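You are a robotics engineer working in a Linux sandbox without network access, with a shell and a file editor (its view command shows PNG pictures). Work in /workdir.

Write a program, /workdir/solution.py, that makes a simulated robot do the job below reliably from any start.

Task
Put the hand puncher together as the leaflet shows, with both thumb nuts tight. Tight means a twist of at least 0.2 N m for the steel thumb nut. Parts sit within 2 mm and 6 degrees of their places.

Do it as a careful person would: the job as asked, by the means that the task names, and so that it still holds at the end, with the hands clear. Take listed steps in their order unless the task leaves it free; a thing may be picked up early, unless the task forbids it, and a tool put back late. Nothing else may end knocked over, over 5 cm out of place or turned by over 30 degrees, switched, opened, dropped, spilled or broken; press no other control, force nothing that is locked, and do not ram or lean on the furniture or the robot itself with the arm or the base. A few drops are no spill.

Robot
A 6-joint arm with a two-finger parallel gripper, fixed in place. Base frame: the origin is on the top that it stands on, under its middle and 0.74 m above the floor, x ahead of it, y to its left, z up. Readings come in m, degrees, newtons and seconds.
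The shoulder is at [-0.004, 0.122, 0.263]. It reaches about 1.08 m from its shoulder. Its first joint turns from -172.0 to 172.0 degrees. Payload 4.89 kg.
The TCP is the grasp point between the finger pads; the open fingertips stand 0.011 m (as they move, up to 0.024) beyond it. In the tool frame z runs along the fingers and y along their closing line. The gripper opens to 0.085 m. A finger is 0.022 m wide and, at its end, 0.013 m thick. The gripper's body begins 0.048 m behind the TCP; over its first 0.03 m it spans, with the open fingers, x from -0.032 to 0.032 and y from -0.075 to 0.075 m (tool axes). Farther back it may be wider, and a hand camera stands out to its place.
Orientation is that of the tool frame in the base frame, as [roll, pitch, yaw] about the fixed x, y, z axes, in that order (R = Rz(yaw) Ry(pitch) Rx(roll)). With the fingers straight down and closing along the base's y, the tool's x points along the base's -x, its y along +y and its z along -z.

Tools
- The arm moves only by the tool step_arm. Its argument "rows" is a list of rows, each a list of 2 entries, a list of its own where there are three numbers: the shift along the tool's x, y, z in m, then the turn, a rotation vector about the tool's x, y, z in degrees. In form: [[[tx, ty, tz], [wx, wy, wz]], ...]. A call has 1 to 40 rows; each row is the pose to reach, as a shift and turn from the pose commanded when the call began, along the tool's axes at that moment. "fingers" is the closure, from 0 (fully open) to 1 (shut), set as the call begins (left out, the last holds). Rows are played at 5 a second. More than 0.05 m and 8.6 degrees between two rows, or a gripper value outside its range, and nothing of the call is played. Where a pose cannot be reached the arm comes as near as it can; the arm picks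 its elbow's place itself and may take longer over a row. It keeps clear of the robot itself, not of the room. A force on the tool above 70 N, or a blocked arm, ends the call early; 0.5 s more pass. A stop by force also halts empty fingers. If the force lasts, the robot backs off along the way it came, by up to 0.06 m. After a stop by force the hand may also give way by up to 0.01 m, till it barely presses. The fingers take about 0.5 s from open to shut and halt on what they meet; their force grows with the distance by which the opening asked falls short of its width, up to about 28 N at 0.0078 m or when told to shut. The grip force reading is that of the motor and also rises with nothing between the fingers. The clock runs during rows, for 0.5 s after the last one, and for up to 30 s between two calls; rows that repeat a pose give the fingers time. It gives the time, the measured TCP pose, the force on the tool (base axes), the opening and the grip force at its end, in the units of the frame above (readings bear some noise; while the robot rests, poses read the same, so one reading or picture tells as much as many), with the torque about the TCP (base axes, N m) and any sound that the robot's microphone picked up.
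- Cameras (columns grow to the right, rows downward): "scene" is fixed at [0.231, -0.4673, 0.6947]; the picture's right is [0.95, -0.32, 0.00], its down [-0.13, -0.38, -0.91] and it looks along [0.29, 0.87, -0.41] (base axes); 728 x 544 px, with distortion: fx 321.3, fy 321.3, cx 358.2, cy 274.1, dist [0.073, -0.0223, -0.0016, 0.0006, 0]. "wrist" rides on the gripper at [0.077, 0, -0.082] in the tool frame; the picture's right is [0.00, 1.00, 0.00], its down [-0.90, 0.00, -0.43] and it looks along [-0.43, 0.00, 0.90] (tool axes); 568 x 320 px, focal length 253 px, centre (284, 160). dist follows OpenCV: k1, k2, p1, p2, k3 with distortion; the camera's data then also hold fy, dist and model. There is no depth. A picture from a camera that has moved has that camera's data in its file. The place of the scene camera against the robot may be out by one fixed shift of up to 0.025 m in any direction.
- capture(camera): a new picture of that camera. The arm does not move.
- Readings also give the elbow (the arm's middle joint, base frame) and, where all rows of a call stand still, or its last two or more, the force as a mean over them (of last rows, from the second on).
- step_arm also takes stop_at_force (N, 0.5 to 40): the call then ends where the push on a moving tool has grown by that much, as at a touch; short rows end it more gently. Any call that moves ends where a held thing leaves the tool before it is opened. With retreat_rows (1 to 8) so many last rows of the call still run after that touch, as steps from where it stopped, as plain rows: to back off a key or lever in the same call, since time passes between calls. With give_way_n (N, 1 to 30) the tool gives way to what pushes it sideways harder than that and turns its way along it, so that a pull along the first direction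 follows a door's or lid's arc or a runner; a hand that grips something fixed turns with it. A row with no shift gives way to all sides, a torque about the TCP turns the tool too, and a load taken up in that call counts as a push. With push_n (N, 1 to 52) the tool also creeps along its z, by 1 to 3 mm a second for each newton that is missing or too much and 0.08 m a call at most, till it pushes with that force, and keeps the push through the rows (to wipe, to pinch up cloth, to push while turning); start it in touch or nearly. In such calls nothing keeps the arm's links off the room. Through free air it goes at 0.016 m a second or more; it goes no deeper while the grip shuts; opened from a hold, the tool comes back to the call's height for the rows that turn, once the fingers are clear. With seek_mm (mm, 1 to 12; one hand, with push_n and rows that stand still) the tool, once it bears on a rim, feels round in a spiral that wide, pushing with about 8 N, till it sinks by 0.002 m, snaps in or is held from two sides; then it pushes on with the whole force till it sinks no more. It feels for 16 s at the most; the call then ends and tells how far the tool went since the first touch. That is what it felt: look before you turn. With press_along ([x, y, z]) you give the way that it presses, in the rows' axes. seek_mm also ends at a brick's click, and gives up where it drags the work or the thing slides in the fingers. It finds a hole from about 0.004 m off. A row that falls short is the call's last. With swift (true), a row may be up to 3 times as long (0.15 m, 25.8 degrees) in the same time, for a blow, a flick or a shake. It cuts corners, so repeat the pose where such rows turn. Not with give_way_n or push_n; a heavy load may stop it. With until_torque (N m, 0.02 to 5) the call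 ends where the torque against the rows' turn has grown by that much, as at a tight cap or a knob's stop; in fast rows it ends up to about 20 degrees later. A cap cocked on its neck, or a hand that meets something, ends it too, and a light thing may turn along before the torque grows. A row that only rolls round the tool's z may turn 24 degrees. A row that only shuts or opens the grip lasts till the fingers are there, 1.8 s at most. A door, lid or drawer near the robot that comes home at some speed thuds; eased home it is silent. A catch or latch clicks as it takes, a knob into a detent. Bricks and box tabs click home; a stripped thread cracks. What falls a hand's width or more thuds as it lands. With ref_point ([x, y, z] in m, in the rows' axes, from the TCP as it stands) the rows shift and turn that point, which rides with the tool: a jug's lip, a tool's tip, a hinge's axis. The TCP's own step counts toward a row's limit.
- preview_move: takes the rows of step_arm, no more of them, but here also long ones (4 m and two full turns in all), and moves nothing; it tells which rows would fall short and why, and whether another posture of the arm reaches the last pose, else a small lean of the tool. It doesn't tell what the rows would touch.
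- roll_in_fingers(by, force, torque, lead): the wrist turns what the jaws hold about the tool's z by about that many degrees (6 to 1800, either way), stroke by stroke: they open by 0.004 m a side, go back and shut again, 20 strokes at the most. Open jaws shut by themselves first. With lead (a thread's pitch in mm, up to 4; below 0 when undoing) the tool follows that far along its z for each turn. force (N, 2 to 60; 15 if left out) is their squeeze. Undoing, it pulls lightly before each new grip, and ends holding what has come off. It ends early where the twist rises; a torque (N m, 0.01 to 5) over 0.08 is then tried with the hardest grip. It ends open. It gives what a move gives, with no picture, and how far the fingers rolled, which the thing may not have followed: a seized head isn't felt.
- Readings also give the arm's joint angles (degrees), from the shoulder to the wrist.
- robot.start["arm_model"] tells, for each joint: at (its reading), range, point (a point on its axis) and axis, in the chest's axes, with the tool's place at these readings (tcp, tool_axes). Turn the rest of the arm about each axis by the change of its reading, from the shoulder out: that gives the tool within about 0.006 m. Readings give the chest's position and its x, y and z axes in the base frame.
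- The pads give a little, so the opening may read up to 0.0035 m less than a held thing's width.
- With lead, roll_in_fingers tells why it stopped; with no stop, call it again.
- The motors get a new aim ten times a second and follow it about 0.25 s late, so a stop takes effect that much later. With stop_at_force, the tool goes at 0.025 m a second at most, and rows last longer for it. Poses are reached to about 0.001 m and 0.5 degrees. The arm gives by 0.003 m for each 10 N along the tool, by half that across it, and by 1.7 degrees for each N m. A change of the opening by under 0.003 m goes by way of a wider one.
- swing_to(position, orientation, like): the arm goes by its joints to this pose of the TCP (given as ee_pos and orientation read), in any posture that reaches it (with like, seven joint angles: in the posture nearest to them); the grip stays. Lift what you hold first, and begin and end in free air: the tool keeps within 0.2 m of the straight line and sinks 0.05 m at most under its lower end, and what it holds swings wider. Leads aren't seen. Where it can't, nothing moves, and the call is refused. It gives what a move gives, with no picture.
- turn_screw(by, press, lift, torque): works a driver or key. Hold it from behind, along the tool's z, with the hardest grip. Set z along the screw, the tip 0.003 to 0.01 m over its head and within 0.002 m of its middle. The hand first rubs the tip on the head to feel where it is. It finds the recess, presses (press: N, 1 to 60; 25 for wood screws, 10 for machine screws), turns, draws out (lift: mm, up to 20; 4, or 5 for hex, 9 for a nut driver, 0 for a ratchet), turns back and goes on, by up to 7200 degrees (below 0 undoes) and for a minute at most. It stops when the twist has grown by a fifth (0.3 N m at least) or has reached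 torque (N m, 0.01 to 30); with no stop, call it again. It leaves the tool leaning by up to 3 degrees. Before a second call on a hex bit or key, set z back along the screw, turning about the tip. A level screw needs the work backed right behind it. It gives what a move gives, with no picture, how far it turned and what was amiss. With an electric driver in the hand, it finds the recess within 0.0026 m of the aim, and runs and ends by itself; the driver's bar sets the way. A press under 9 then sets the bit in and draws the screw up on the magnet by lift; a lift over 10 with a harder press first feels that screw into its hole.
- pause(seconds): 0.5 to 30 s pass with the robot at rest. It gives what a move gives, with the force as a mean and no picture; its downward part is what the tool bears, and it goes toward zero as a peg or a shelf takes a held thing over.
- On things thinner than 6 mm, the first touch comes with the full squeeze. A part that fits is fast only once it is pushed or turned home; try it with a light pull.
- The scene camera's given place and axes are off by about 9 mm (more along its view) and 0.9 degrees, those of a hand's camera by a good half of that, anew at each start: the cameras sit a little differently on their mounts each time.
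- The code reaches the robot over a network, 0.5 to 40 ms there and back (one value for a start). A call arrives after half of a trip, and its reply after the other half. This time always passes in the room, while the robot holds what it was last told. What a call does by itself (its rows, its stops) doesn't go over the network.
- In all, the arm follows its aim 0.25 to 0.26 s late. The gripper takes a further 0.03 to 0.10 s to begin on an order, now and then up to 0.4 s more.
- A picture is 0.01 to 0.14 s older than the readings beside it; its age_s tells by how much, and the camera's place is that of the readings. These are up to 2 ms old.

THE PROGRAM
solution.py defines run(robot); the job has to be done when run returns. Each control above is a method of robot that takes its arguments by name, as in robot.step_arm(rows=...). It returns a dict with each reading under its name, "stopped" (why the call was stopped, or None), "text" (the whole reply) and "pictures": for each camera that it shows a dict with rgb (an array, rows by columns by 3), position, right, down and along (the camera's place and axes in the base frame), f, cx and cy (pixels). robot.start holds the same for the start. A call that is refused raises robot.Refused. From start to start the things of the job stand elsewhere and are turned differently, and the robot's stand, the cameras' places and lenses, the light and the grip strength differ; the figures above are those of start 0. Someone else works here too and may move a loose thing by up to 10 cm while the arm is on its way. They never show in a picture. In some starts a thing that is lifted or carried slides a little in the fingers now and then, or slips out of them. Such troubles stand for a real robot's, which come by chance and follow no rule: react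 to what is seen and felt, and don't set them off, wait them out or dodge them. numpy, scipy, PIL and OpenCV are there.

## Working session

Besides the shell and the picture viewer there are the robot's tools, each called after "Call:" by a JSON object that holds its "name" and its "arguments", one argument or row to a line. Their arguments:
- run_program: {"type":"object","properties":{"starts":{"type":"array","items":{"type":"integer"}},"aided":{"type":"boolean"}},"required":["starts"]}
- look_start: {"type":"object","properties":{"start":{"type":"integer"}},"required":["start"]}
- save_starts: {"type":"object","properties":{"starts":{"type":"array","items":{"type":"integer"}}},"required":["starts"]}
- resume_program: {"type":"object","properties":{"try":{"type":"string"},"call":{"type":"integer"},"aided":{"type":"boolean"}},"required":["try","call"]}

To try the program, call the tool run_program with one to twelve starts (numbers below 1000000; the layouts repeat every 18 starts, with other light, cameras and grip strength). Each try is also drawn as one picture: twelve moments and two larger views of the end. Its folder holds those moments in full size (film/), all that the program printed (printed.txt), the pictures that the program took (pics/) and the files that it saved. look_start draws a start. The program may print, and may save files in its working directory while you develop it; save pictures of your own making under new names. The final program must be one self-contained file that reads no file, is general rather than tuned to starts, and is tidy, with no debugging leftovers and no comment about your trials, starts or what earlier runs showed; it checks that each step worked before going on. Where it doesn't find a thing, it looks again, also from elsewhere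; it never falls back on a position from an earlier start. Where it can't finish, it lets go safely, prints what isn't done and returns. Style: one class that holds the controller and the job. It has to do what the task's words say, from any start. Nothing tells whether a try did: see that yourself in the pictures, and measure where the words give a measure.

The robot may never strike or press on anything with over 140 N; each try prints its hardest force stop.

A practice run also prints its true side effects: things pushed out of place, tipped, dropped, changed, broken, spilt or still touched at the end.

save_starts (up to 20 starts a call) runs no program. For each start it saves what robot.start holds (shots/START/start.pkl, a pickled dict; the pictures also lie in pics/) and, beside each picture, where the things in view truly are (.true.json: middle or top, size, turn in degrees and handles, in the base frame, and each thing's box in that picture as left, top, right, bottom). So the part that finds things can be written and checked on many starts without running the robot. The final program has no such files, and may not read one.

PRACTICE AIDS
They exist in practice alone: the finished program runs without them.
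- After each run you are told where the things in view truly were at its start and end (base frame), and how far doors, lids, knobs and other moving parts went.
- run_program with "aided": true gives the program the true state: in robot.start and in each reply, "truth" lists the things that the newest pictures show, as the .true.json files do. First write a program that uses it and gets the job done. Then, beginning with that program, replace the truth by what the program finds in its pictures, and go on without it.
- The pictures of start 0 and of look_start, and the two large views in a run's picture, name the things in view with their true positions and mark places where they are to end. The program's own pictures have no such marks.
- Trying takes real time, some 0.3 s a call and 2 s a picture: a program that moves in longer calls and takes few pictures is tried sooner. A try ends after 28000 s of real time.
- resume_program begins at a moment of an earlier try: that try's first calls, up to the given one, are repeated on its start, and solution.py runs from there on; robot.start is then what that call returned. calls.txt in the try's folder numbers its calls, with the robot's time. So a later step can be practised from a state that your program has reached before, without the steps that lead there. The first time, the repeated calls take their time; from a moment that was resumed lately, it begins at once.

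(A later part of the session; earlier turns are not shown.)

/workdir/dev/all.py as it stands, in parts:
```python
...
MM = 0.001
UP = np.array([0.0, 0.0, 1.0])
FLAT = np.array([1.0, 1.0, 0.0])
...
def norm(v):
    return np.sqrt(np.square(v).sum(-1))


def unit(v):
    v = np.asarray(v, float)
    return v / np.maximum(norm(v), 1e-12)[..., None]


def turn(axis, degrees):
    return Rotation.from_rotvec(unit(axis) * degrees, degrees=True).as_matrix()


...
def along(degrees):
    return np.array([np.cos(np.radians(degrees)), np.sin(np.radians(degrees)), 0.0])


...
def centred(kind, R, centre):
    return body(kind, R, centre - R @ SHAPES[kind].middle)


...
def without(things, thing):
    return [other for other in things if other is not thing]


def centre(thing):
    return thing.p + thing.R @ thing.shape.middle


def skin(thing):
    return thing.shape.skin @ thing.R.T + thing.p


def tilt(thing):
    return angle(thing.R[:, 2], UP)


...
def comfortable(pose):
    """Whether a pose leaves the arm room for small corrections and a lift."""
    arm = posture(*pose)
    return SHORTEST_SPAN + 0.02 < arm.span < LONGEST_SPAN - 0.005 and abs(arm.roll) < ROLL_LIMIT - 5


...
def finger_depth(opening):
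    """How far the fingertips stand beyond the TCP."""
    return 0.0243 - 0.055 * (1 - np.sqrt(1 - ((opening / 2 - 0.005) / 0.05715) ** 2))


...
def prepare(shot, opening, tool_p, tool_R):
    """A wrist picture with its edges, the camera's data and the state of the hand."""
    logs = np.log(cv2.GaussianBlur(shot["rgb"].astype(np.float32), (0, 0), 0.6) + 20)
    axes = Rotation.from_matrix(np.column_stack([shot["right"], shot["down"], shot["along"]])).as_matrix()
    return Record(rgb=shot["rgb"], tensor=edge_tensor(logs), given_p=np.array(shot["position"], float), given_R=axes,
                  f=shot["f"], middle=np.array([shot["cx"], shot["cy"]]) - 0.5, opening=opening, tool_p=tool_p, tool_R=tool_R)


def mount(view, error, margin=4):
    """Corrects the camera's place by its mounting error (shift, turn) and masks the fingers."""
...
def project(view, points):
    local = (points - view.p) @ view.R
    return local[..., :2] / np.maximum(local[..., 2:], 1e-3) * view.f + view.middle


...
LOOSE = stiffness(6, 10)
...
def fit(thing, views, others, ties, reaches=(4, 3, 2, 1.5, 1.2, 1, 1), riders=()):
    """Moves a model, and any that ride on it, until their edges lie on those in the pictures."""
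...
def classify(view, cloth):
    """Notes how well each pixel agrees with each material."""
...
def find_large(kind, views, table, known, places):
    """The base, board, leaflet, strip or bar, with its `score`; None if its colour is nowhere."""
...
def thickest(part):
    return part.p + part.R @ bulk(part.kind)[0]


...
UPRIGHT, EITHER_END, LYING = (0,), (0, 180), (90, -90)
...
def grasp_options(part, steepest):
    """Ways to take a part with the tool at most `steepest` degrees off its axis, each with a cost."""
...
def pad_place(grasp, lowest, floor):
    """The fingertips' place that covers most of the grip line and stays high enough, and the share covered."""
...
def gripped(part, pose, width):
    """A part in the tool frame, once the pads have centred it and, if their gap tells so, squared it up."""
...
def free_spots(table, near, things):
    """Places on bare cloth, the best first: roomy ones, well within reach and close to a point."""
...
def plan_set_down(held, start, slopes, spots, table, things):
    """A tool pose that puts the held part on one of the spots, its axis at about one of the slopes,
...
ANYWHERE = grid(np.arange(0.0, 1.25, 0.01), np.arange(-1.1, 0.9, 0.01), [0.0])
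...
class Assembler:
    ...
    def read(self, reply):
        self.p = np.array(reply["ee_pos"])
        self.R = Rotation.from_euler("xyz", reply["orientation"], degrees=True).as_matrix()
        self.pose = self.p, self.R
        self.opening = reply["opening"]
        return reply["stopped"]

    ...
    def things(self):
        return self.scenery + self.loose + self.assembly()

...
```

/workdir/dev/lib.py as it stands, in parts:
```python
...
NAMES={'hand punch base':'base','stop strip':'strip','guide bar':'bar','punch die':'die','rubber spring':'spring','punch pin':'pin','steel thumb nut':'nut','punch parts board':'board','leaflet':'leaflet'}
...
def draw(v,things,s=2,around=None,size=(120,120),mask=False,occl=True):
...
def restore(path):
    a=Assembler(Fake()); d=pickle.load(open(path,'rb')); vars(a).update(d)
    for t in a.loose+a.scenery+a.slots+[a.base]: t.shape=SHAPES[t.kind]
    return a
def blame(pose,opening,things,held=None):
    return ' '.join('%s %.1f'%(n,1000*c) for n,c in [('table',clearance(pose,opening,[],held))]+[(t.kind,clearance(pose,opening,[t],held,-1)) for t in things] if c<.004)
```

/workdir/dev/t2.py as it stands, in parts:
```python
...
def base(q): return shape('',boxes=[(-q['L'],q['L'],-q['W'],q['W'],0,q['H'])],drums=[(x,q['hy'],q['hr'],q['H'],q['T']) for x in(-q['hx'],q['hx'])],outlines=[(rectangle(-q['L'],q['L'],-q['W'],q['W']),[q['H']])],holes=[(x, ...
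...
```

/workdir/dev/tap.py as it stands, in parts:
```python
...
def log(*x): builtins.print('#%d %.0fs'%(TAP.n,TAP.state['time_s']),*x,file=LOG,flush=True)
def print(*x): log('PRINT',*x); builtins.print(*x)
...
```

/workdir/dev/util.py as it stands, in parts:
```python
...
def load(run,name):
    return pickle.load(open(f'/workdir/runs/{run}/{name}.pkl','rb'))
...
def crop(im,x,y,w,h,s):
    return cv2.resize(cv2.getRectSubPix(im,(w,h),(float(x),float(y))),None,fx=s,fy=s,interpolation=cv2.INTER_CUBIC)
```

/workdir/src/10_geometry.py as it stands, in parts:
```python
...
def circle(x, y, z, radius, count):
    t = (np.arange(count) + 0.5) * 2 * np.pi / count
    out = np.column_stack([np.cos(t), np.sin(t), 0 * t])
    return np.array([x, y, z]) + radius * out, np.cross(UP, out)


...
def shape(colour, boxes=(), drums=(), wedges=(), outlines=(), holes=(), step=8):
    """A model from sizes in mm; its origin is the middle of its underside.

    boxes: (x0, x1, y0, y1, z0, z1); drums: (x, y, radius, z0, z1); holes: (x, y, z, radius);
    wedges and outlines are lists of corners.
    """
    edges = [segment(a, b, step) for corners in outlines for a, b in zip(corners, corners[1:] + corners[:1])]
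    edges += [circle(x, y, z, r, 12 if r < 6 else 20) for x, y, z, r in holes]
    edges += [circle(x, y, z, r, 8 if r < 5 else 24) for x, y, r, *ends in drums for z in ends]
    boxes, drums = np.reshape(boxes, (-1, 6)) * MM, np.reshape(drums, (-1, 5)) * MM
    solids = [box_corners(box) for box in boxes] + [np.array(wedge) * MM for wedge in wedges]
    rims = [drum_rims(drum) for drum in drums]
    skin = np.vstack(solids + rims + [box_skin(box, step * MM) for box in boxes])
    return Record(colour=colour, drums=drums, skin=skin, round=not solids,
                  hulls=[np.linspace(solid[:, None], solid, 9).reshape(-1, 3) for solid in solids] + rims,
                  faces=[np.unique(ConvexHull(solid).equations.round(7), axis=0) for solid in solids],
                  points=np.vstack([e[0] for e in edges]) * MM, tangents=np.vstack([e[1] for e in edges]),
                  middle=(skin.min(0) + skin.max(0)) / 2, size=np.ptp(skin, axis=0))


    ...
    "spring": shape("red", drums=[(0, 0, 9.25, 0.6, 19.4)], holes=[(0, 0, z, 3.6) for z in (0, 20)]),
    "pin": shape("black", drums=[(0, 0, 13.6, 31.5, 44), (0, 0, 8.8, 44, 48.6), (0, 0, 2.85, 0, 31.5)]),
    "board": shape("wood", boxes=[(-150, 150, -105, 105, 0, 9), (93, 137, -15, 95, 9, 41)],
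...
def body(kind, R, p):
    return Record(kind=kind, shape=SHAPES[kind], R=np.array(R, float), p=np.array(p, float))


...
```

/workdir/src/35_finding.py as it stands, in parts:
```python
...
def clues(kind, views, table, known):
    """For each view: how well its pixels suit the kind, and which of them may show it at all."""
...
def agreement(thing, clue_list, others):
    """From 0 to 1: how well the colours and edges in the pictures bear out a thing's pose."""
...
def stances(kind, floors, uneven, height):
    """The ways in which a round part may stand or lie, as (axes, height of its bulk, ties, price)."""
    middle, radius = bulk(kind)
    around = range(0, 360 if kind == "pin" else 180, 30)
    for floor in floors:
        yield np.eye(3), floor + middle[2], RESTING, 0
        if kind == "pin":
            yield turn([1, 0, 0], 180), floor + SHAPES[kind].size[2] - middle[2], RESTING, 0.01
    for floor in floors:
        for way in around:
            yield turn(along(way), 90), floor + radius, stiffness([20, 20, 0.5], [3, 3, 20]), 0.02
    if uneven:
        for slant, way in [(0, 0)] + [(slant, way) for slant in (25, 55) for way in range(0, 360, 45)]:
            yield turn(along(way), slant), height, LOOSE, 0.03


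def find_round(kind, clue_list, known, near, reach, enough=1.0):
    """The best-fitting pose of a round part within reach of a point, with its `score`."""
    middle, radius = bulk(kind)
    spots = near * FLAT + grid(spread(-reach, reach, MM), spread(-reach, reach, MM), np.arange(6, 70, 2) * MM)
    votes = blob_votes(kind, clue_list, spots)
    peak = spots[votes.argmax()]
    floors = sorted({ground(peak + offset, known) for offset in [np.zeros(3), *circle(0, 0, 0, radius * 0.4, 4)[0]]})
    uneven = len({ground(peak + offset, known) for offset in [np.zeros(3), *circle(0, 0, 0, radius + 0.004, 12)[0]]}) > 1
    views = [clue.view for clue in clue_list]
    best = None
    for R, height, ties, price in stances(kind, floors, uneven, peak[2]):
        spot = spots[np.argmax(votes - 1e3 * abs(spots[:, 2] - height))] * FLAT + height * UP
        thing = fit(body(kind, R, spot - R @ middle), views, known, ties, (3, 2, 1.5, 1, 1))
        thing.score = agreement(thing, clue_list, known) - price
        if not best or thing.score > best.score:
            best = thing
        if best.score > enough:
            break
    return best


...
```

```bash
cd /workdir && for s in 18 21; do echo == $s; grep -E "PRINT|!!|set_down|inspect pin|pick support 0.[0-5]|roll_in|SOUND|seated.*nut|choose_grasp (None|direct False)" runs/009_start$s/log.txt | cut -c1-150; done; tail -22 runs/009_start19/log.txt | cut -c1-150 | grep -v locate_base
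```

```text
== 18
#8 13s overview !!base t0/0 d[2.2 6.0 -0.1] y0.1, leaflet 0.63 t0 at [ 920.94 -198.15  132.5 ], !!board 0.53 t0/0 d[4.0 4.6 -0.5] y1.0 cpu3
#30 53s survey !!leaflet 0.73 t0/0 d[4.4 -2.8 -0.5] y-0.0, board 0.78 t0/0 d[0.8 0.7 -0.5] y-0.1, strip 0.91 t0/0 d[0.1 0.0 -0.5] y-0.3, bar 0.84 t0/0
#60 144s choose_grasp direct False lean 36 slant 36 open 36 cost 1.80 cpu4
#69 172s PRINT Setback: the die is no longer in the fingers.
#78 186s overview base t0/0 d[-0.0 0.2 -0.1] y0.0, !!leaflet 0.77 t0/0 d[4.9 -2.5 -0.5] y0.4, board 0.75 t0/0 d[0.8 0.8 -0.5] y0.1 cpu3
#82 196s seated None | support 0.52 !!die 0.52 t0/0 d[-67.3 11.6 -3.0] off [-0.49  0.3  -2.89] cpu0
#96 214s survey !!leaflet 0.73 t0/0 d[4.3 -3.0 -0.5] y0.1, board 0.77 t0/0 d[0.9 0.9 -0.5] y0.1, strip 0.91 t0/0 d[0.3 0.2 -0.5] y-0.1, bar 0.85 t0/0 
#139 330s PRINT Setback: the strip is no longer in the fingers.
#148 344s overview base t0/0 d[-0.2 -0.0 -0.1] y-0.2, !!leaflet 0.73 t0/0 d[4.7 -2.5 -0.5] y0.4, board 0.70 t0/0 d[0.7 0.7 -0.5] y0.1 cpu3
#152 355s seated None | support 0.08 !!strip 0.08 t1/16 d[-368.4 -20.8 -17.4] y-5.3 off [ 0.99 -0.02  0.05] cpu0
#166 374s survey !!leaflet 0.78 t0/0 d[5.1 -3.1 -0.5] y0.3, board 0.74 t0/0 d[0.8 0.7 -0.5] y0.1, !!strip 0.54 t7/16 d[1.2 -1.5 -13.8] y0.9, bar 0.81 
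#172 412s choose_grasp direct False lean 10 slant 0 open 36 cost 0.31 cpu1
#184 442s set_down at [535.42 -95.11   0.03] tilt 0 low -0.1 cpu1
#231 540s see_held [-0.16 -0.22  3.96] [ 0.04 -1.09 -0.02] model: !!bar t0/1 d[0.2 -0.2 7.8] y-0.1 open 58.0 cpu0
#236 553s set_down at [536.13 -95.01   7.66] tilt 0 low 7.5 cpu0
#244 567s choose_grasp direct False lean 2 slant 0 open 72 cost 0.21 cpu2
#256 594s set_down at [534.98 -94.93   8.11] tilt 0 low 7.5 cpu0
#304 688s set_down at [640.28  49.45  -0.18] tilt 0 low 0.1 cpu0
#323 780s     roll_in_fingers  None 1110.0 [ 0.3 -0.3  0.6]
#324 840s     roll_in_fingers  None 900.0 [ 1.1 -1.   0.5]
#325 863s     roll_in_fingers  the twist at the wrist rose to the torque asked for 135.0 [ 0.3  0.7 -0.3]
#331 872s seated ok | support 0.78 nut 0.78 t1/0 d[0.1 -0.1 0.9] off [ 0.06 -0.75  0.36] cpu0
#350 966s     roll_in_fingers  None 1010.0 [-0.4  0.2 -0.5]
#351 1033s     roll_in_fingers  None 1080.0 [-0.2  0.4 -0.3]
#352 1056s     roll_in_fingers  the twist at the wrist rose to the torque asked for 97.0 [-0.3 -0.7  0.5]
#358 1065s seated ok | support 0.81 nut 0.81 t1/0 d[1.6 0.4 1.6] off [ 0.05 -0.55  1.  ] cpu0
#362 1071s seated ok | support 0.72 nut 0.72 t1/0 d[0.9 0.2 1.4] off [-0.16 -0.72  0.84] cpu0
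#368 1093s     roll_in_fingers  the twist at the wrist rose to the torque asked for 1.0 [0.3 0.5 0.1]
#374 1102s seated ok | support 0.74 nut 0.74 t1/0 d[0.5 0.3 0.9] off [-0.69 -0.44  0.33] cpu0
#378 1109s seated ok | support 0.80 nut 0.80 t1/0 d[1.0 0.4 0.6] off [-0.53 -0.25  0.03] cpu0
#384 1132s     roll_in_fingers  the twist at the wrist rose to the torque asked for 22.0 [-0.2 -0.1  0.2]
#390 1141s seated ok | support 0.80 nut 0.80 t2/0 d[1.6 0.8 2.1] off [ 0.26 -0.21  1.54] cpu0
#390 1141s PRINT Setback: a nut did not come tight.
#399 1156s overview base t0/0 d[0.2 0.7 -0.0] y-0.1, !!leaflet 0.76 t0/0 d[4.8 -2.7 -0.5] y0.4, board 0.84 t0/0 d[1.0 0.6 -0.5] y0.1 cpu4
#403 1165s seated None | support 0.31 !!spring 0.31 t1/0 d[-92.9 103.1 44.6] off [-0.11  0.22  2.58] cpu0
#417 1184s survey !!leaflet 0.76 t0/0 d[4.7 -3.3 -0.5] y0.1, board 0.88 t0/0 d[0.8 0.6 -0.5] y0.0, spring 0.89 t0/0 d[0.1 0.4 0.0], spring 0.83 t0/0 d
#421 1214s seated ok | support 0.83 nut 0.83 t1/0 d[1.4 1.1 1.3] off [ 0.31 -0.35  0.73] cpu0
#427 1246s     roll_in_fingers  the twist at the wrist rose to the torque asked for 70.0 [-1.1  0.1 -0.2]
#433 1256s seated ok | support 0.77 nut 0.77 t2/0 d[0.3 -0.4 0.4] off [-0.56 -0.91 -0.21] cpu0
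#487 1358s inspect !!pin 0.48 t47/55 d[-1.1 0.9 0.7] r0.86 cpu3
#495 1377s see_held [-0.06  0.03 -2.84] [ 0.04 -4.79  0.01] model: !!pin t44/55 d[-0.9 -0.6 -0.2] open 27.4 cpu0
#495 1377s pick support 0.41 open 27.4 !!pin t44/55 d[-0.9 -0.6 -0.2] arm [ 0.22 -0.24  0.15] cpu1
#498 1384s see_held [-0.9   0.07 -0.57] [-0.02 -1.88 -0.  ] model: !!pin t0/12 d[-0.0 -0.5 0.5] open 27.4 cpu0
#503 1398s set_down at [665.12  35.06   0.35] tilt 0 low 0.3 cpu0
#508 1406s PRINT Setback: the pin is not where it was.
#517 1421s overview base t0/0 d[0.3 -0.3 -0.0] y-0.2, !!leaflet 0.73 t0/0 d[4.7 -2.6 -0.5] y0.4, board 0.86 t0/0 d[1.0 0.6 -0.5] y0.1 cpu4
#521 1430s seated None | support 0.22 !!pin 0.22 t1/12 d[-0.3 -0.4 -34.6] off [-0.48  0.75  0.3 ] cpu0
#549 1482s survey !!leaflet 0.72 t0/0 d[4.3 -2.7 -0.5] y0.2, board 0.90 t0/0 d[0.8 0.7 -0.5] y-0.0, pin 0.75 t180/180 d[0.1 0.4 0.3], !!pin 0.48 t6/0 
#553 1519s inspect pin 0.72 t180/180 d[-0.1 0.4 0.3] r0.65 cpu2
#553 1519s choose_grasp direct False lean 60 slant 120 open 42 cost 3.68 cpu9
#566 1563s set_down at [661.62 111.07  13.98] tilt 90 low 0.3 cpu0
#571 1575s inspect pin 0.53 t92/93 d[-0.3 -1.4 -0.7] r0.67 cpu2
#579 1591s pick support 0.57 open 27.7 pin t92/93 d[-0.1 -0.8 -0.1] arm [-0.32 -0.69 -0.43] cpu0
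#598 1632s inspect pin 0.78 t0/0 d[-0.1 0.1 0.3] r0.98 cpu3
#623 1686s PRINT The hand puncher is assembled and both nuts are tight.
== 21
#8 11s PRINT Setback: the leaflet is nowhere to be seen.
#15 23s overview !!base t0/0 d[-6.4 -4.5 -0.1] y1.0, leaflet 0.55 t0 at [497.26 250.93 132.5 ], !!board 0.75 t0/0 d[-6.8 -3.9 -0.5] y0.4 cpu3
#37 62s survey !!leaflet 0.59 t0/0 d[-369.8 598.6 -0.5] y-169.0, board 0.76 t0/0 d[-0.2 -0.3 -0.5] y0.0, strip 0.91 t0/0 d[-0.1 0.2 -0.5] y0.1, bar 0.
#68 149s choose_grasp direct False lean 45 slant 45 open 36 cost 1.88 cpu3
#80 181s set_down at [ 535.32 -124.2    -0.12] tilt 0 low 0.7 cpu0
#101 233s set_down at [ 535.14 -124.09   -0.02] tilt 0 low 0.7 cpu0
#122 282s set_down at [ 534.89 -125.28   -0.22] tilt 0 low 0.6 cpu0
#223 547s     roll_in_fingers  None 1080.0 [-0.1 -0.2 -0.9]
#224 616s     roll_in_fingers  None 1080.0 [-1.1 -0.4 -0.4]
#225 635s     roll_in_fingers  the twist at the wrist rose to the torque asked for 21.0 [-0.2  0.9 -0.2]
#231 644s seated ok | support 0.69 nut 0.69 t1/0 d[-0.3 -0.2 0.2] off [-0.26 -0.38 -0.2 ] cpu0
#250 741s     roll_in_fingers  None 1130.0 [-0.2 -0.7 -0.2]
#251 809s     roll_in_fingers  None 1080.0 [-0.9  0.2  1.1]
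#252 883s     roll_in_fingers  the twist at the wrist rose to the torque asked for 561.0 [-0.1 -0.9 -0.2]
#258 892s seated ok | support 0.73 nut 0.73 t1/0 d[0.7 -1.2 1.6] off [ 0.55 -0.91  0.99] cpu0
#262 899s seated ok | support 0.81 nut 0.81 t1/0 d[-0.0 -1.1 0.3] off [ 0.17 -0.52 -0.17] cpu0
#266 917s     roll_in_fingers  the twist at the wrist rose to the torque asked for 2.0 [0.  0.4 0.8]
#272 926s seated ok | support 0.72 nut 0.72 t1/0 d[-0.4 -1.2 1.0] off [-0.38 -0.61  0.56] cpu0
#276 933s seated ok | support 0.83 nut 0.83 t2/0 d[0.2 -0.3 1.7] off [ 0.17 -0.3   1.19] cpu0
#282 968s     roll_in_fingers  the twist at the wrist rose to the torque asked for 88.0 [-1.1  0.1 -0.2]
#288 979s seated ok | support 0.77 nut 0.77 t2/0 d[-0.5 -0.6 0.7] off [ 0.18 -0.37  0.14] cpu0
#342 1098s inspect pin 0.79 t0/0 d[0.2 -0.3 0.3] r0.64 cpu2
#367 1148s inspect pin 0.74 t0/0 d[0.2 -0.6 0.3] r0.91 cpu3
#392 1205s PRINT The hand puncher is assembled and both nuts are tight.
#637 1682s choose_grasp direct True lean 60 slant 36 open 42 cost 2.09 cpu1
#645 1699s see_held [-0.88 -0.01  1.16] [ 0.09 -3.17 -0.06] model: pin t97/93 d[-0.4 -0.3 0.4] open 27.4 cpu0
#645 1699s pick support 0.58 open 27.4 pin t97/93 d[-0.4 -0.3 0.4] arm [-0.14 -0.27  0.02] cpu1
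#648 1708s see_held [-0.87  0.16 -0.48] [-0.06  0.35  0.05] model: pin t0/5 d[1.0 2.1 0.1] open 27.4 cpu0
#653 1723s set_down at [498.14 -74.5   16.88] tilt 90 low 3.5 cpu0
#658 1734s inspect pin 0.62 t95/93 d[1.0 -1.3 -0.6] r0.51 cpu2
#658 1734s choose_grasp direct True lean 59 slant 36 open 42 cost 2.08 cpu1
#666 1751s see_held [-0.6  -0.02  0.6 ] [ 0.01 -2.88 -0.  ] model: pin t96/93 d[-0.3 0.1 0.0] open 27.7 cpu0
#666 1751s pick support 0.61 open 27.7 pin t96/93 d[-0.3 0.1 0.0] arm [ 1.75 -0.49 -0.28] cpu0
#669 1760s see_held [ 0.91  0.08 -1.46] [-0.01  0.6   0.01] model: pin t0/3 d[-0.5 0.0 1.1] open 27.2 cpu0
#674 1775s set_down at [496.95 -73.76  13.34] tilt 90 low -0.2 cpu0
#679 1788s inspect pin 0.67 t96/93 d[0.0 -0.1 -0.9] r0.50 cpu3
#679 1788s choose_grasp direct True lean 60 slant 36 open 42 cost 2.09 cpu1
#687 1805s see_held [-0.46  0.17  0.63] [ 0.01 -3.08 -0.  ] model: pin t97/93 d[0.3 0.0 0.4] open 27.3 cpu0
#687 1805s pick support 0.56 open 27.3 pin t97/93 d[0.3 0.0 0.4] arm [-0.4  -0.92  0.05] cpu0
#690 1814s see_held [1.01 0.02 0.51] [ 0.   -0.96 -0.  ] model: pin t0/3 d[0.2 -0.5 0.5] open 27.3 cpu0
#694 1841s     step_arm seek None  [-0.5  0.2  6.2]
#695 1842s lower_into True [1.71 1.21 0.64] cpu0
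#702 1855s seated ok | support 0.81 pin 0.81 t2/0 d[0.2 0.6 -0.5] off [ 1.15  0.44 -0.57] cpu0
#706 1864s PRINT The hand puncher is assembled and both nuts are tight.
```

```bash
cd /workdir && cat dev/util.py && cat >> dev/lib.py <<'EOF'
def loadv(run,n,err=None,cloth=None):
    o=pickle.load(open(f'/workdir/runs/{run}/v{n:03d}.pkl','rb')); st=o['state']
    v=prepare(o['pictures']['wrist'],st['opening'],np.array(st['ee_pos']),Rotation.from_euler('xyz',st['orientation'],degrees=True).as_matrix())
    v.n=n; v.truth=[t for t in o.get('truth',[]) if t['name'] in NAMES]
    mount(v,np.zeros(6) if err is None else err,12 if err is None else 4)
    if cloth is not None: classify(v,cloth)
    return v
def nums(run,pre='v'): return sorted(int(os.path.basename(f)[len(pre):-4]) for f in glob.glob(f'/workdir/runs/{run}/{pre}[0-9]*.pkl'))
def state(run,n):
    s=[k for k in nums(run,'state') if k<=n] or nums(run,'state')[:1]
    return restore(f'/workdir/runs/{run}/state{s[-1]:03d}.pkl')
def truthof(v,kind): return [centred(kind,turn(UP,t['yaw']),np.array(t['centre'])) for t in v.truth if NAMES[t['name']]==kind]
EOF
cat > dev/v7.py <<'EOF'
from lib import *
run='009_start21'; a=state(run,1); print(nums(run)[:16], a.cloth)
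ims=[]
for n in nums(run)[3:6]+nums(run)[10:13]:
    v=loadv(run,n,a.mount_error,a.cloth); ims.append(draw(v,a.scenery[:2]+truthof(v,'leaflet'),1))
    print(n,v.p,[ (t['name'],t['centre'],t['yaw']) for t in v.truth if t['name']=='leaflet'])
cv2.imwrite('/workdir/dev/a.png',np.vstack([np.hstack(ims[:3]),np.hstack(ims[3:])]))
EOF
cd dev && python3 v7.py
```

```text
import pickle,cv2,numpy as np,glob,json
def load(run,name):
    return pickle.load(open(f'/workdir/runs/{run}/{name}.pkl','rb'))
def bgr(o,cam=None):
    p=o['pictures']; p=p[cam] if cam else next(iter(p.values())); return np.ascontiguousarray(p['rgb'][:,:,::-1])
def grid(ims,n,path='/workdir/dev/a.png'):
    h=max(i.shape[0] for i in ims); w=max(i.shape[1] for i in ims)
    ims=[np.pad(i,((0,h-i.shape[0]),(0,w-i.shape[1]),(0,0))) for i in ims]
    while len(ims)%n: ims.append(np.zeros_like(ims[0]))
    cv2.imwrite(path,np.vstack([np.hstack(ims[i:i+n]) for i in range(0,len(ims),n)]))
def crop(im,x,y,w,h,s):
    return cv2.resize(cv2.getRectSubPix(im,(w,h),(float(x),float(y))),None,fx=s,fy=s,interpolation=cv2.INTER_CUBIC)
[4, 6, 8, 11, 13, 15, 17, 19, 21, 23, 25, 27, 29, 31, 33, 35] [  0.208   9.889 443.746]
11 [0.348 0.    0.481] []
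13 [0.527 0.001 0.48 ] []
15 [0.748 0.001 0.481] []
25 [0.341 0.004 0.278] []
27 [0.359 0.005 0.254] []
29 [0.481 0.005 0.254] []
```

View /workdir/dev/a.png

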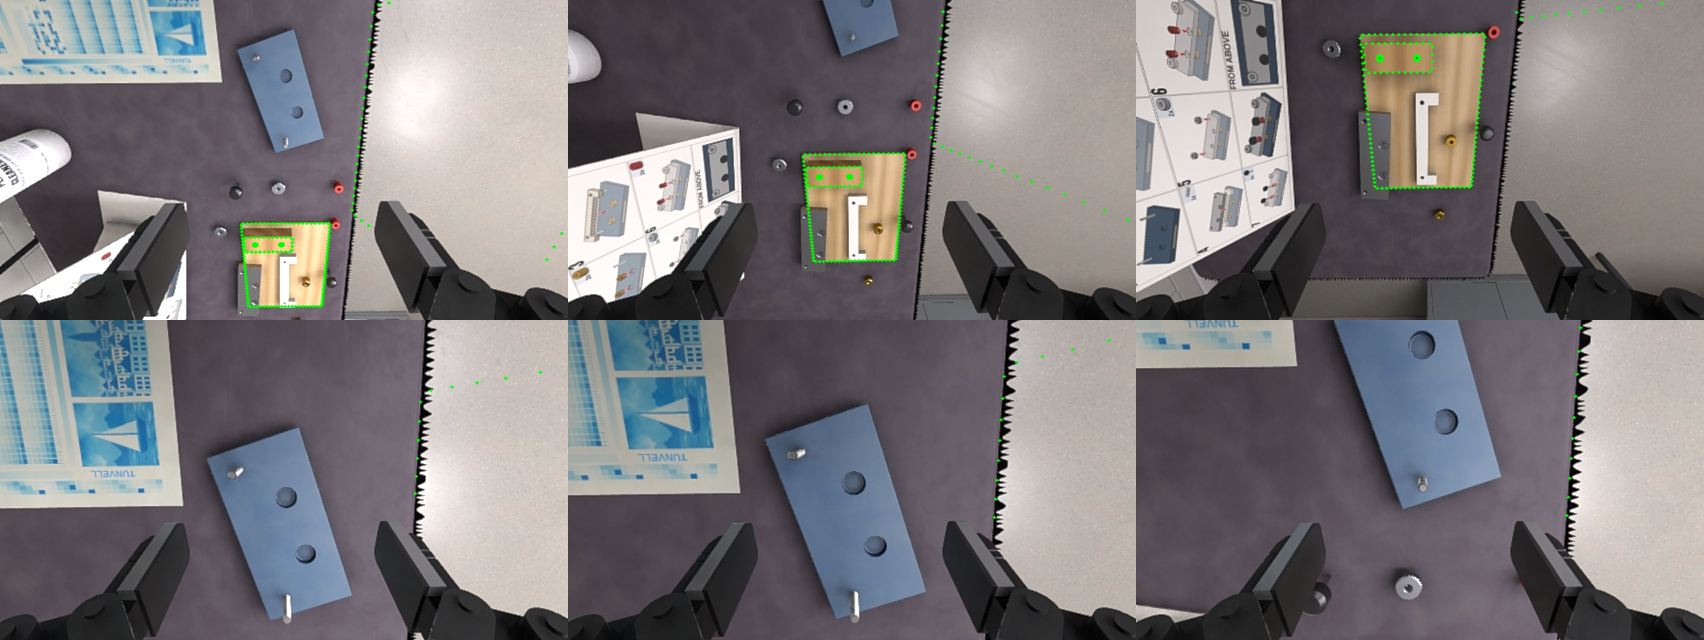

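```bash
cd /workdir && ls runs/009_start21 | grep -v pkl; cat runs/009_start21/log.txt | sed -n 1,6p | cut -c1-400
```

```text
calls.txt
film
film.png
log.txt
pics
printed.txt
solution.py
#8 11s PRINT Setback: the leaflet is nowhere to be seen.
#15 23s overview !!base t0/0 d[-6.4 -4.5 -0.1] y1.0, leaflet 0.55 t0 at [497.26 250.93 132.5 ], !!board 0.75 t0/0 d[-6.8 -3.9 -0.5] y0.4 cpu3
#23 43s calibrate_camera [0.19 3.82 2.36] [-0.18  0.4   0.58] base t0/0 d[-0.6 -0.2 -0.1] y0.4 cpu1
#37 62s survey !!leaflet 0.59 t0/0 d[-369.8 598.6 -0.5] y-169.0, board 0.76 t0/0 d[-0.2 -0.3 -0.5] y0.0, strip 0.91 t0/0 d[-0.1 0.2 -0.5] y0.1, bar 0.85 t0/0 d[-0.3 -0.7 0.0] y0.3, spring 0.89 t0/0 d[0.1 0.2 0.0], spring 0.81 t0/0 d[-0.3 0.1 -0.0], nut 0.75 t0/0 d[-0.0 -0.4 -0.5], pin 0.74 t0/0 d[0.4 -1.3 0.3], die 0.72 t0/0 d[0.3 -0.4 -0.5], die 0.71 t0/0 d[-1.2 -0.5 -0.5], nut 0.67 t0/0 d[-0.3 -
#41 92s inspect die 0.87 t0/0 d[-0.1 -0.3 -0.5] r0.93 cpu2
#41 92s choose_grasp direct True lean 0 slant 0 open 36 cost 0.02 cpu2
```

```bash
cd /workdir/dev && cat > v8.py <<'EOF'
from lib import *
ims=[]
for run,ns in (('009_start27',(515,517,612,614)),('009_start19',(460,462,508,510))):
    N=nums(run)
    for n in ns:
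        n=max(k for k in N if k<=n); a=state(run,n)
        v=loadv(run,n,a.mount_error,a.cloth)
        ts=truthof(v,'pin'); t=min(ts,key=lambda t:norm(project(v,centre(t))-[284,160]))
        tt=[u for u in v.truth if norm(np.array(u['centre'])-centre(t))<1e-4][0]
        u=project(v,thickest(t) if tt['tilt']<5 else centre(t))
        im=crop(np.ascontiguousarray(v.rgb[:,:,::-1]),u[0],u[1],100,100,2); im=np.clip(im*1.6,0,255).astype(np.uint8)
        m=crop(np.uint8(255*np.dstack([v.colour['black']]*3)),u[0],u[1],100,100,2)
        d=draw(v,[t] if tt['tilt']<5 else [],2,thickest(t),(100,100))
        ims.append(np.vstack([im,m,d]))
cv2.imwrite('/workdir/dev/a.png',np.hstack(ims))
EOF
python3 v8.py
```

```text
(no output)
```

View /workdir/dev/a.png

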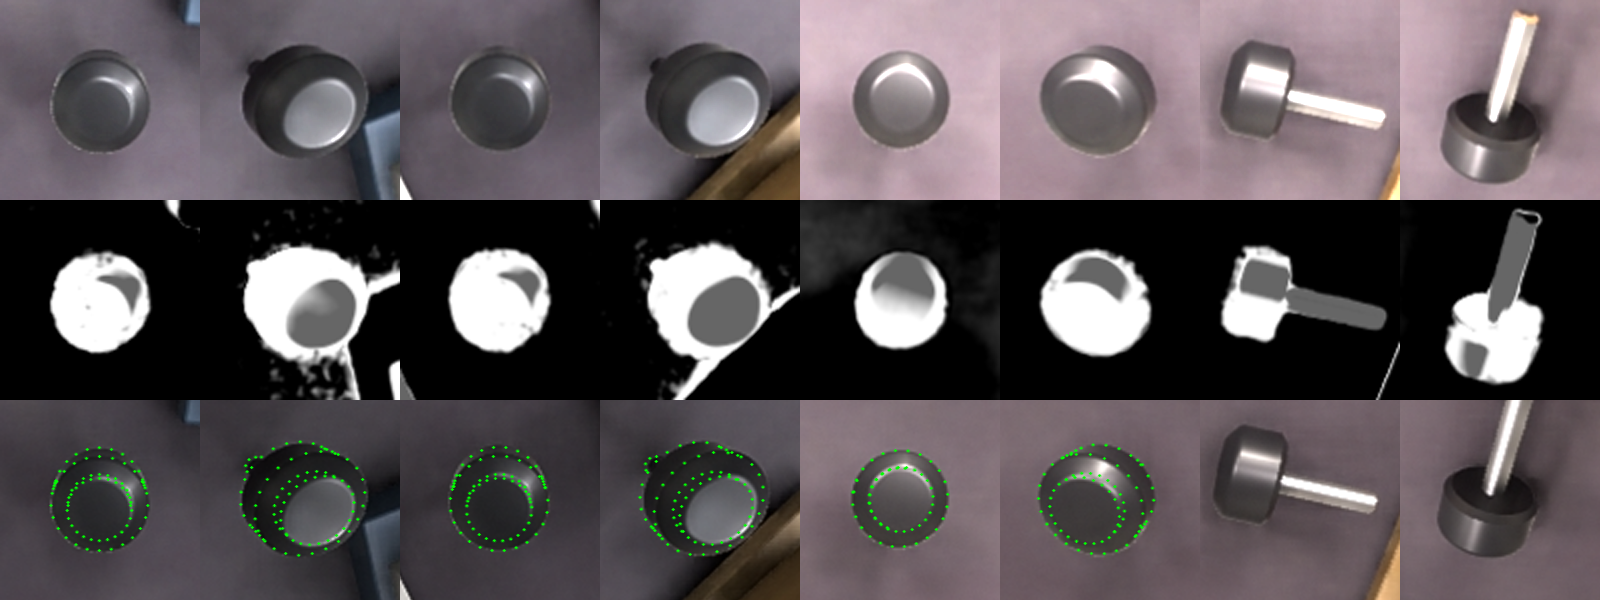

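```bash
cd /workdir/dev && cat > t15.py <<'EOF'
from lib import *
import time
run='009_start19'; a=state(run,230)
V=[loadv(run,n,a.mount_error,a.cloth) for n in (229,231,233)]
a.loose=[t for t in a.loose if t.kind!='strip']; a.slots[2].filled=True
part=[t for t in a.loose if t.kind=='bar'][0]; others=without(a.things(),part)
f=find_large('bar',V,a.table,others,ANYWHERE[norm(ANYWHERE-part.p*FLAT)<.03]); print(f.p*1000,f.R,f.score,tilt(f))
a.pose=V[-1].tool_p,V[-1].tool_R
print([ (t.kind,(t.p*1000).round()) for t in others])
spots=free_spots(a.table,a.base.p+0.2*unit(a.scenery[1].p-a.base.p),others); print(np.array(spots)[:6])
gs=sorted(grasp_options(f,180),key=lambda g:g.cost); print(len(gs))
for g in gs[:6]:
    tips,cover=pad_place(g,2.5*MM,skin(f)[:,2].min()+1.5*MM); pose=tips-finger_depth(g.width)*g.R[:,2],g.R
    held=gripped(g.part,pose,g.width); t=time.time(); r=plan_set_down(held,pose,UPRIGHT,spots,a.table,others)
    print('%.2f'%g.cost,cover,comfortable(pose),blame(pose,g.width+.014,others+[g.part]),'|',r and r.cost,'%.1fs'%(time.time()-t),held.R[:,2],held.p*1000)
EOF
python3 t15.py
```

```text
[ 934.299 -111.965    7.878] [[-0.893 -0.449  0.003]
 [ 0.447 -0.889 -0.096]
 [ 0.046 -0.084  0.995]] 0.8142849184767149 5.506176923727137
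[('leaflet', array([ 795., -326.,    0.])), ('board', array([840.,  10.,   0.])), ('clutter', array([ 795., -326.,    0.])), ('spring', array([ 613., -141.,    0.])), ('spring', array([ 780., -130.,    0.])), ('nut', array([794.,  69.,   9.])), ('nut', array([ 667., -107.,   -0.])), ('pin', array([527., -80.,   0.])), ('pin', array([675., -47.,  15.])), ('base', array([491.,  54.,   0.])), ('die', array([527.,  65.,  11.])), ('die', array([459.,  74.,  11.])), ('strip', array([489.,  42.,  18.]))]
[[ 0.64   0.015  0.   ]
 [ 0.645  0.06   0.   ]
 [ 0.64   0.105  0.   ]
 [ 0.72  -0.17   0.   ]
 [ 0.58  -0.06   0.   ]
 [ 0.555 -0.19   0.   ]]
2440
0.30 0.8446969696969694 False  | None 0.4s [-0.  0. -1.] [-0.    -0.    21.671]
0.30 0.8446969696969694 True  | None 0.4s [ 0. -0. -1.] [ 0.     0.    21.671]
0.37 0.8035286540286397 True  | None 0.4s [-0.052 -0.    -0.999] [ 2.366  0.    22.161]
0.37 0.8035286540286396 False  | None 0.4s [ 0.052  0.    -0.999] [-2.366 -0.    22.161]
0.39 0.8035286540286387 False table -1000.0 leaflet -1000.0 board -1000.0 clutter -1000.0 spring -1000.0 spring -1000.0 nut -1000.0 nut -1000.0 pin -1000.0 pin -1000.0 base -1000.0 die -1000.0 die -1000.0 strip -1000.0 bar -1000.0 | None 0.4s [-0.052  0.    -0.999] [ 2.366 -0.    22.161]
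0.39 0.8035286540286393 True  | None 0.4s [ 0.052 -0.    -0.999] [-2.366  0.    22.161]
```

```bash
cd /workdir && grep -E "roll_in|seated.*nut|lower_into|nut" runs/009_start27/log.txt | grep -A30 "inspect nut" | grep -v "survey" | cut -c1-140 | head -34; grep -E "no longer|left the tool|^#[0-9]+ [0-9]+s pick" runs/009_start27/log.txt | cut -c1-120 | head -12; grep -B3 "no longer" runs/009_start18/log.txt | cut -c1-130
```

```text
#320 735s inspect nut 0.70 t0/0 d[0.1 -1.1 -0.5] r0.56 cpu3
#328 758s see_held [ 0.32 -0.04 -0.12] [-0.01 -1.84  0.  ] model: nut t0/1 d[-0.3 -1.1 -0.5] open 27.0 cpu0
#328 758s pick support 0.73 open 27.0 nut t0/1 d[-0.3 -1.1 -0.5] arm [-0.12  0.66  0.48] cpu0
#337 778s inspect nut 0.72 t0/0 d[-0.7 -0.7 -0.5] r0.66 cpu2
#345 792s see_held [ 0.56  0.04 -0.65] [ 0.01 -1.04  0.  ] model: nut t0/2 d[-0.6 0.0 -0.5] open 26.8 cpu0
#345 792s pick support 0.68 open 26.8 nut t0/2 d[-0.6 0.0 -0.5] arm [-0.01 -0.4   0.1 ] cpu0
#348 798s see_held [-0.75  0.03  0.25] [-0.01  1.    0.  ] model: nut t0/2 d[-0.2 -0.0 0.1] open 26.8 cpu0
#358 819s inspect nut 0.71 t0/0 d[-0.3 -0.9 -0.5] r0.67 cpu2
#366 833s see_held [-0.41 -0.1  -0.29] [-0.01  1.06  0.  ] model: nut t0/1 d[0.5 0.1 -0.5] open 26.8 cpu0
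#366 833s pick support 0.72 open 26.8 nut t0/1 d[0.5 0.1 -0.5] arm [-0.18  0.12  0.5 ] cpu0
#369 839s see_held [-0.38  0.01 -0.55] [ 0.03  1.15 -0.  ] model: nut t0/1 d[0.5 -0.2 -0.3] open 26.8 cpu0
#372 844s lower_into True [-0.32 -0.41  7.29] cpu0
#373 904s     roll_in_fingers  None 1020.0 [-0.6 -0.9 -0.8]
#374 973s     roll_in_fingers  None 1080.0 [-0.4 -0.4  1.4]
#375 999s     roll_in_fingers  the twist at the wrist rose to the torque asked for 159.0 [ 0.1 -0.2  0. ]
#381 1008s seated ok | support 0.74 nut 0.74 t1/0 d[-1.0 0.4 1.3] off [-0.89 -0.42  0.82] cpu0
#385 1018s inspect nut 0.73 t0/0 d[-0.9 0.2 -0.5] r0.80 cpu2
#392 1031s see_held [-0.92 -0.04 -0.06] [-0.01  1.08  0.  ] model: nut t0/1 d[-0.3 0.0 -0.5] open 27.0 cpu0
#392 1031s pick support 0.66 open 27.0 nut t0/1 d[-0.3 0.0 -0.5] arm [0.75 0.35 0.8 ] cpu0
#395 1038s see_held [-1.07 -0.06 -0.05] [-0.01  0.99  0.  ] model: nut t0/1 d[0.6 -0.2 -0.7] open 27.0 cpu0
#398 1043s lower_into True [-0.25  0.07  7.86] cpu0
#399 1110s     roll_in_fingers  None 1160.0 [ 0.6 -0.4  0.4]
#400 1169s     roll_in_fingers  None 900.0 [-0.5  0.9  0.4]
#401 1238s     roll_in_fingers  None 364.0 [-0.4 -0.7 -0.3]
#402 1303s     roll_in_fingers  the twist at the wrist rose to the torque asked for 404.0 [-0.3 -0.2  0.4]
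#408 1312s seated ok | support 0.78 nut 0.78 t2/0 d[1.1 -0.1 0.9] off [ 0.2  -0.8   0.48] cpu0
#412 1318s seated ok | support 0.75 nut 0.75 t2/0 d[0.5 -0.3 1.8] off [-0.31 -0.32  1.22] cpu0
#418 1340s     roll_in_fingers  the twist at the wrist rose to the torque asked for 2.0 [-0.5 -0.5  0.8]
#424 1349s seated ok | support 0.72 nut 0.72 t2/0 d[0.6 -0.2 2.0] off [-0.1  -0.37  1.48] cpu0
#428 1356s seated ok | support 0.75 nut 0.75 t0/0 d[0.5 0.2 0.3] off [-0.49 -0.92 -0.17] cpu0
#434 1427s     roll_in_fingers  None 295.0 [0.4 0.  0.3]
#435 1472s     roll_in_fingers  the twist at the wrist rose to the torque asked for 386.0 [0.3 0.7 0.7]
#441 1481s seated ok | support 0.82 nut 0.82 t0/0 d[1.1 1.0 0.2] off [-0.67 -0.54 -0.21] cpu0
#480 1565s lower_into True [-0.62  0.36 -0.64] cpu0
#44 104s pick support 0.77 open 21.0 die t0/0 d[-0.6 0.4 -0.5] arm [ 0.32 -0.07  0.19] cpu0
#61 144s pick support 0.81 open 21.3 die t0/0 d[0.2 0.4 -0.5] arm [-0.97  0.47 -0.5 ] cpu0
#88 201s pick support 0.73 open 21.7 die t91/90 d[-1.0 0.9 -0.2] arm [ 0.16 -0.02 -0.08] cpu0
#89 209s PRINT Setback: the die is no longer in the fingers.
#130 299s pick support 0.84 open 22.0 strip t0/0 d[0.0 0.3 -0.6] y0.3 arm [-0.4   0.04  0.11] cpu1
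#153 344s pick support 0.85 open 21.9 strip t0/0 d[0.2 0.2 -0.4] y0.0 arm [ 0.4  -0.16 -0.71] cpu0
#154 346s     step_arm  stopped in row 9: the held thing left the tool; the commanded pose is   [0.6 0.2 0.3]
#154 346s PRINT Setback: the strip is no longer in the fingers.
#209 479s pick support 0.85 open 22.0 strip t0/0 d[0.4 0.7 -0.2] y-0.5 arm [-0.03  0.82  0.49] cpu0
#232 524s pick support 0.85 open 22.1 strip t0/0 d[0.3 0.3 -0.4] y0.1 arm [-0.54  0.75  0.8 ] cpu0
#255 572s pick support 0.85 open 22.1 strip t0/0 d[-0.1 -0.0 -0.3] y-0.1 arm [0.5  0.08 0.38] cpu0
#283 643s pick support 0.84 open 59.3 !!bar t0/12 d[0.4 0.1 0.5] y-0.4 arm [-0.   -0.43 -0.07] cpu0
#68 164s see_held [-0.52  0.09 -0.77] [ 0.04 -1.27 -0.03] model: die t0/0 d[-0.3 -0.1 -0.4] open 21.0 cpu0
#68 164s pick support 0.65 open 21.0 die t0/0 d[-0.3 -0.1 -0.4] arm [ 0.69  0.02 -0.01] cpu1
#69 172s     step_arm  stopped in row 32: the held thing left the tool; the commanded pose is  [-0.1 -0.1  0.7]
#69 172s PRINT Setback: the die is no longer in the fingers.
--
#138 326s see_held [0.03 0.43 0.71] [0.09 0.28 0.2 ] model: strip t0/0 d[-0.4 0.2 -0.3] y0.1 open 22.0 cpu0
#138 326s pick support 0.85 open 22.0 strip t0/0 d[-0.4 0.2 -0.3] y0.1 arm [-0.31  0.04  1.09] cpu0
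#139 330s     step_arm  stopped in row 18: the held thing left the tool; the commanded pose is  [-0.5  0.8  1.2]
#139 330s PRINT Setback: the strip is no longer in the fingers.
```

```bash
cd /workdir && python3 - <<'EOF'
import re
def sub(f,a,b,n=1):
    s=open(f).read(); assert s.count(a)>=1,(f,a); open(f,'w').write(s.replace(a,b,n))
G='src/10_geometry.py'; F='src/35_finding.py'
sub(G,"for x, y, r, *ends in drums for z in ends]","for x, y, r, z0, z1 in drums if z1 - z0 > 8 for z in (z0, z1)]")
sub(G,"(0, 0, 8.8, 44, 48.6), (0, 0, 2.85, 0, 31.5)]),","(0, 0, 8.8, 44, 48.6), (0, 0, 2.85, 0, 31.5)],\n                 holes=[(0, 0, 48.6, 8.8)]),")
sub(F,"""    best = None
    for R, height, ties, price in stances(kind, floors, uneven, peak[2]):
        spot = spots[np.argmax(votes - 1e3 * abs(spots[:, 2] - height))] * FLAT + height * UP
        thing = fit(body(kind, R, spot - R @ middle), views, known, ties, (3, 2, 1.5, 1, 1))
        thing.score = agreement(thing, clue_list, known) - price
        if not best or thing.score > best.score:
            best = thing
        if best.score > enough:
            break
    return best
""","""
    def tried(guess, ties, price):
        thing = fit(guess, views, known, ties, (3, 2, 1.5, 1, 1))
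        thing.score, thing.terms = agreement(thing, clue_list, known) - price, (ties, price)
        return thing

    found = []
    for R, height, ties, price in stances(kind, floors, uneven, peak[2]):
        spot = spots[np.argmax(votes - 1e3 * abs(spots[:, 2] - height))] * FLAT + height * UP
        found.append(tried(body(kind, R, spot - R @ middle), ties, price))
        if found[-1].score > enough:
            return found[-1]
    for count in (3, 1):
        for thing in sorted(found, key=lambda thing: -thing.score)[:count]:
            found += [tried(body(kind, thing.R, thing.p + nudge), *thing.terms) for nudge in circle(0, 0, 0, 0.003, 6)[0]]
    return max(found, key=lambda thing: thing.score)
""")
EOF
cd dev && cat > t16.py <<'EOF'
# replay inspect of round parts
from lib import *
import re,time
kinds=sys.argv[1].split(',')
for run in sys.argv[2:]:
    N=nums(run)
    for l in open(f'/workdir/runs/{run}/log.txt'):
        m=re.match(r'#(\d+) \d+s inspect (!!)?(\w+) (.*) cpu',l)
        if not m or m[3] not in kinds: continue
        n=int(m[1]); a=state(run,n); V=[loadv(run,k,a.mount_error,a.cloth) for k in N if k<=n][-2:] if 0 else [loadv(run,k,a.mount_error,a.cloth) for k in [k for k in N if k<=n][-2:]]
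        kind=m[3]; T=[t for t in V[-1].truth if NAMES[t['name']]==kind]
        t=min(T,key=lambda t:norm(np.array(t['centre'])-V[-1].p-V[-1].R[:,2]*.15))
        c=np.array(t['centre']); others=a.scenery+[a.base]+[centred(NAMES[u['name']],turn(UP,u['yaw']),np.array(u['centre'])) for u in V[-1].truth if u is not t and NAMES[u['name']] not in('base','board','leaflet')]
        t0=time.time(); f=find_round(kind,clues(kind,V,a.table,others),others,c,0.025 if kind=='pin' and t['tilt']>5 else .015)
        print(run[-7:],n,m[4],'-> %.2f t%.0f'%(f.score,tilt(f)),(centre(f)-c).round(4)*1000,'%.0fs'%(time.time()-t0))
EOF
python3 t16.py pin 009_start18 009_start19 009_start21 009_start27
```

```text
start18 487 0.48 t47/55 d[-1.1 0.9 0.7] r0.86 -> 0.53 t27 [  3.5 -12.8  -2.1] 3s
start18 553 0.72 t180/180 d[-0.1 0.4 0.3] r0.65 -> 0.72 t180 [-0.1  0.3  0.3] 2s
start18 571 0.53 t92/93 d[-0.3 -1.4 -0.7] r0.67 -> 0.62 t92 [ 1.5  0.3 -0.6] 2s
start18 598 0.78 t0/0 d[-0.1 0.1 0.3] r0.98 -> 0.82 t0 [-0.1  0.9  0.3] 3s
start19 462 0.50 t0/0 d[-0.7 -3.1 0.3] r0.53 -> 0.77 t0 [-0.4 -0.5  0.3] 2s
start19 483 0.63 t0/0 d[0.6 -1.7 0.3] r0.64 -> 0.65 t92 [ 1.4 -1.3  0.2] 2s
start19 510 0.47 t94/93 d[1.5 -3.7 -0.3] r0.68 -> 0.65 t93 [ 1.2 -0.3  0.5] 2s
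start19 526 0.54 t91/93 d[-0.5 -1.7 -0.2] r0.52 -> 0.63 t94 [ 0.1 -0.8 -0.3] 2s
start19 571 0.64 t93/93 d[0.9 -0.7 0.3] r0.52 -> 0.65 t93 [ 0.9 -0.7  0.2] 2s
start19 616 0.65 t93/93 d[1.4 0.5 0.0] r0.61 -> 0.65 t93 [ 1.4  0.3 -0.1] 2s
start19 637 0.63 t96/93 d[1.5 -0.7 -1.6] r0.50 -> 0.66 t96 [ 0.5  0.2 -1.2] 2s
start19 658 0.62 t95/93 d[1.0 -1.3 -0.6] r0.51 -> 0.64 t95 [ 0.7 -1.1 -0.3] 2s
start19 679 0.67 t96/93 d[0.0 -0.1 -0.9] r0.50 -> 0.66 t96 [ 0.  -0.  -0.9] 2s
start21 342 0.79 t0/0 d[0.2 -0.3 0.3] r0.64 -> 0.82 t0 [0.1 0.5 0.3] 2s
start21 367 0.74 t0/0 d[0.2 -0.6 0.3] r0.91 -> 0.80 t0 [0.1 0.2 0.3] 3s
start27 517 0.47 t0/0 d[-1.5 -2.9 0.3] r0.57 -> 0.75 t0 [0.5 0.2 0.3] 2s
start27 554 0.46 t0/0 d[-0.9 -3.4 0.3] r0.57 -> 0.77 t0 [0.3 0.3 0.3] 2s
start27 591 0.76 t0/0 d[-0.3 -0.4 0.3] r0.57 -> 0.79 t0 [-0.1 -0.5  0.3] 2s
start27 614 0.43 t0/0 d[-1.9 -2.2 0.3] r0.77 -> 0.73 t0 [0.  1.1 0.3] 2s
```

```bash
cd /workdir && python3 - <<'EOF'
def sub(f,a,b,n=1):
    s=open(f).read(); assert s.count(a)>=1,(f,a); open(f,'w').write(s.replace(a,b,n))
F='src/35_finding.py'
sub(F,"""    def tried(guess, ties, price):
        thing = fit(guess, views, known, ties, (3, 2, 1.5, 1, 1))
""","""    def tried(R, spot, ties, price):
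        thing = fit(body(kind, R, spot - R @ middle), views, known, ties, (3, 2, 1.5, 1, 1))
""")
sub(F,"found.append(tried(body(kind, R, spot - R @ middle), ties, price))","found.append(tried(R, spot, ties, price))")
sub(F,"""    for count in (3, 1):
        for thing in sorted(found, key=lambda thing: -thing.score)[:count]:
            found += [tried(body(kind, thing.R, thing.p + nudge), *thing.terms) for nudge in circle(0, 0, 0, 0.003, 6)[0]]
    return max(found, key=lambda thing: thing.score)
""","""    for count in (4, 2, 1, 1):
        found.sort(key=lambda thing: -thing.score)
        for thing, way in product(found[:count], range(20 * count, 20 * count + 360, 60)):
            found.append(tried(thing.R, thickest(thing) + 0.003 * along(way), *thing.terms))
            if thing.terms[0] is LOOSE:
                found.append(tried(turn(thing.R @ along(way), 14) @ thing.R, thickest(thing), *thing.terms))
    return max(found, key=lambda thing: thing.score)
""")
sub(F,"for slant in (25, 55) for way in range(0, 360, 45)]","for slant in (25, 50, 70) for way in range(0, 360, 30)]")
EOF
cd dev && cat > v9.py <<'EOF'
from lib import *
import time
run='009_start18'; n=487; a=state(run,n); V=[loadv(run,k,a.mount_error,a.cloth) for k in (485,487)]
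t=min([t for t in V[-1].truth if t['name']=='punch pin'],key=lambda t:-t['tilt']); c=np.array(t['centre']); print(t)
p=min([p for p in a.loose if p.kind=='pin'],key=lambda p:norm(p.p-c)); print('survey',tilt(p),centre(p)-c)
others=a.scenery+[a.base]
t0=time.time(); f=find_round('pin',clues('pin',V,a.table,others),others,thickest(p),.015); print(f.score,tilt(f),(centre(f)-c)*1000,time.time()-t0)
tile([draw(v,[f][:k],4,c,(100,100)) for k in (0,1) for v in V],4)
EOF
python3 v9.py
```

```text
{'name': 'punch pin', 'centre': [0.833, 0.209, 0.016], 'size': [0.028, 0.028, 0.048], 'yaw': 176.0, 'tilt': 55, 'foot_top_z': [-0.011, 0.043]}
survey 53.41724238523399 [-0.001  0.001  0.002]
0.6345114370898837 53.84957139012369 [0.032 0.542 0.866] 7.129809379577637
```

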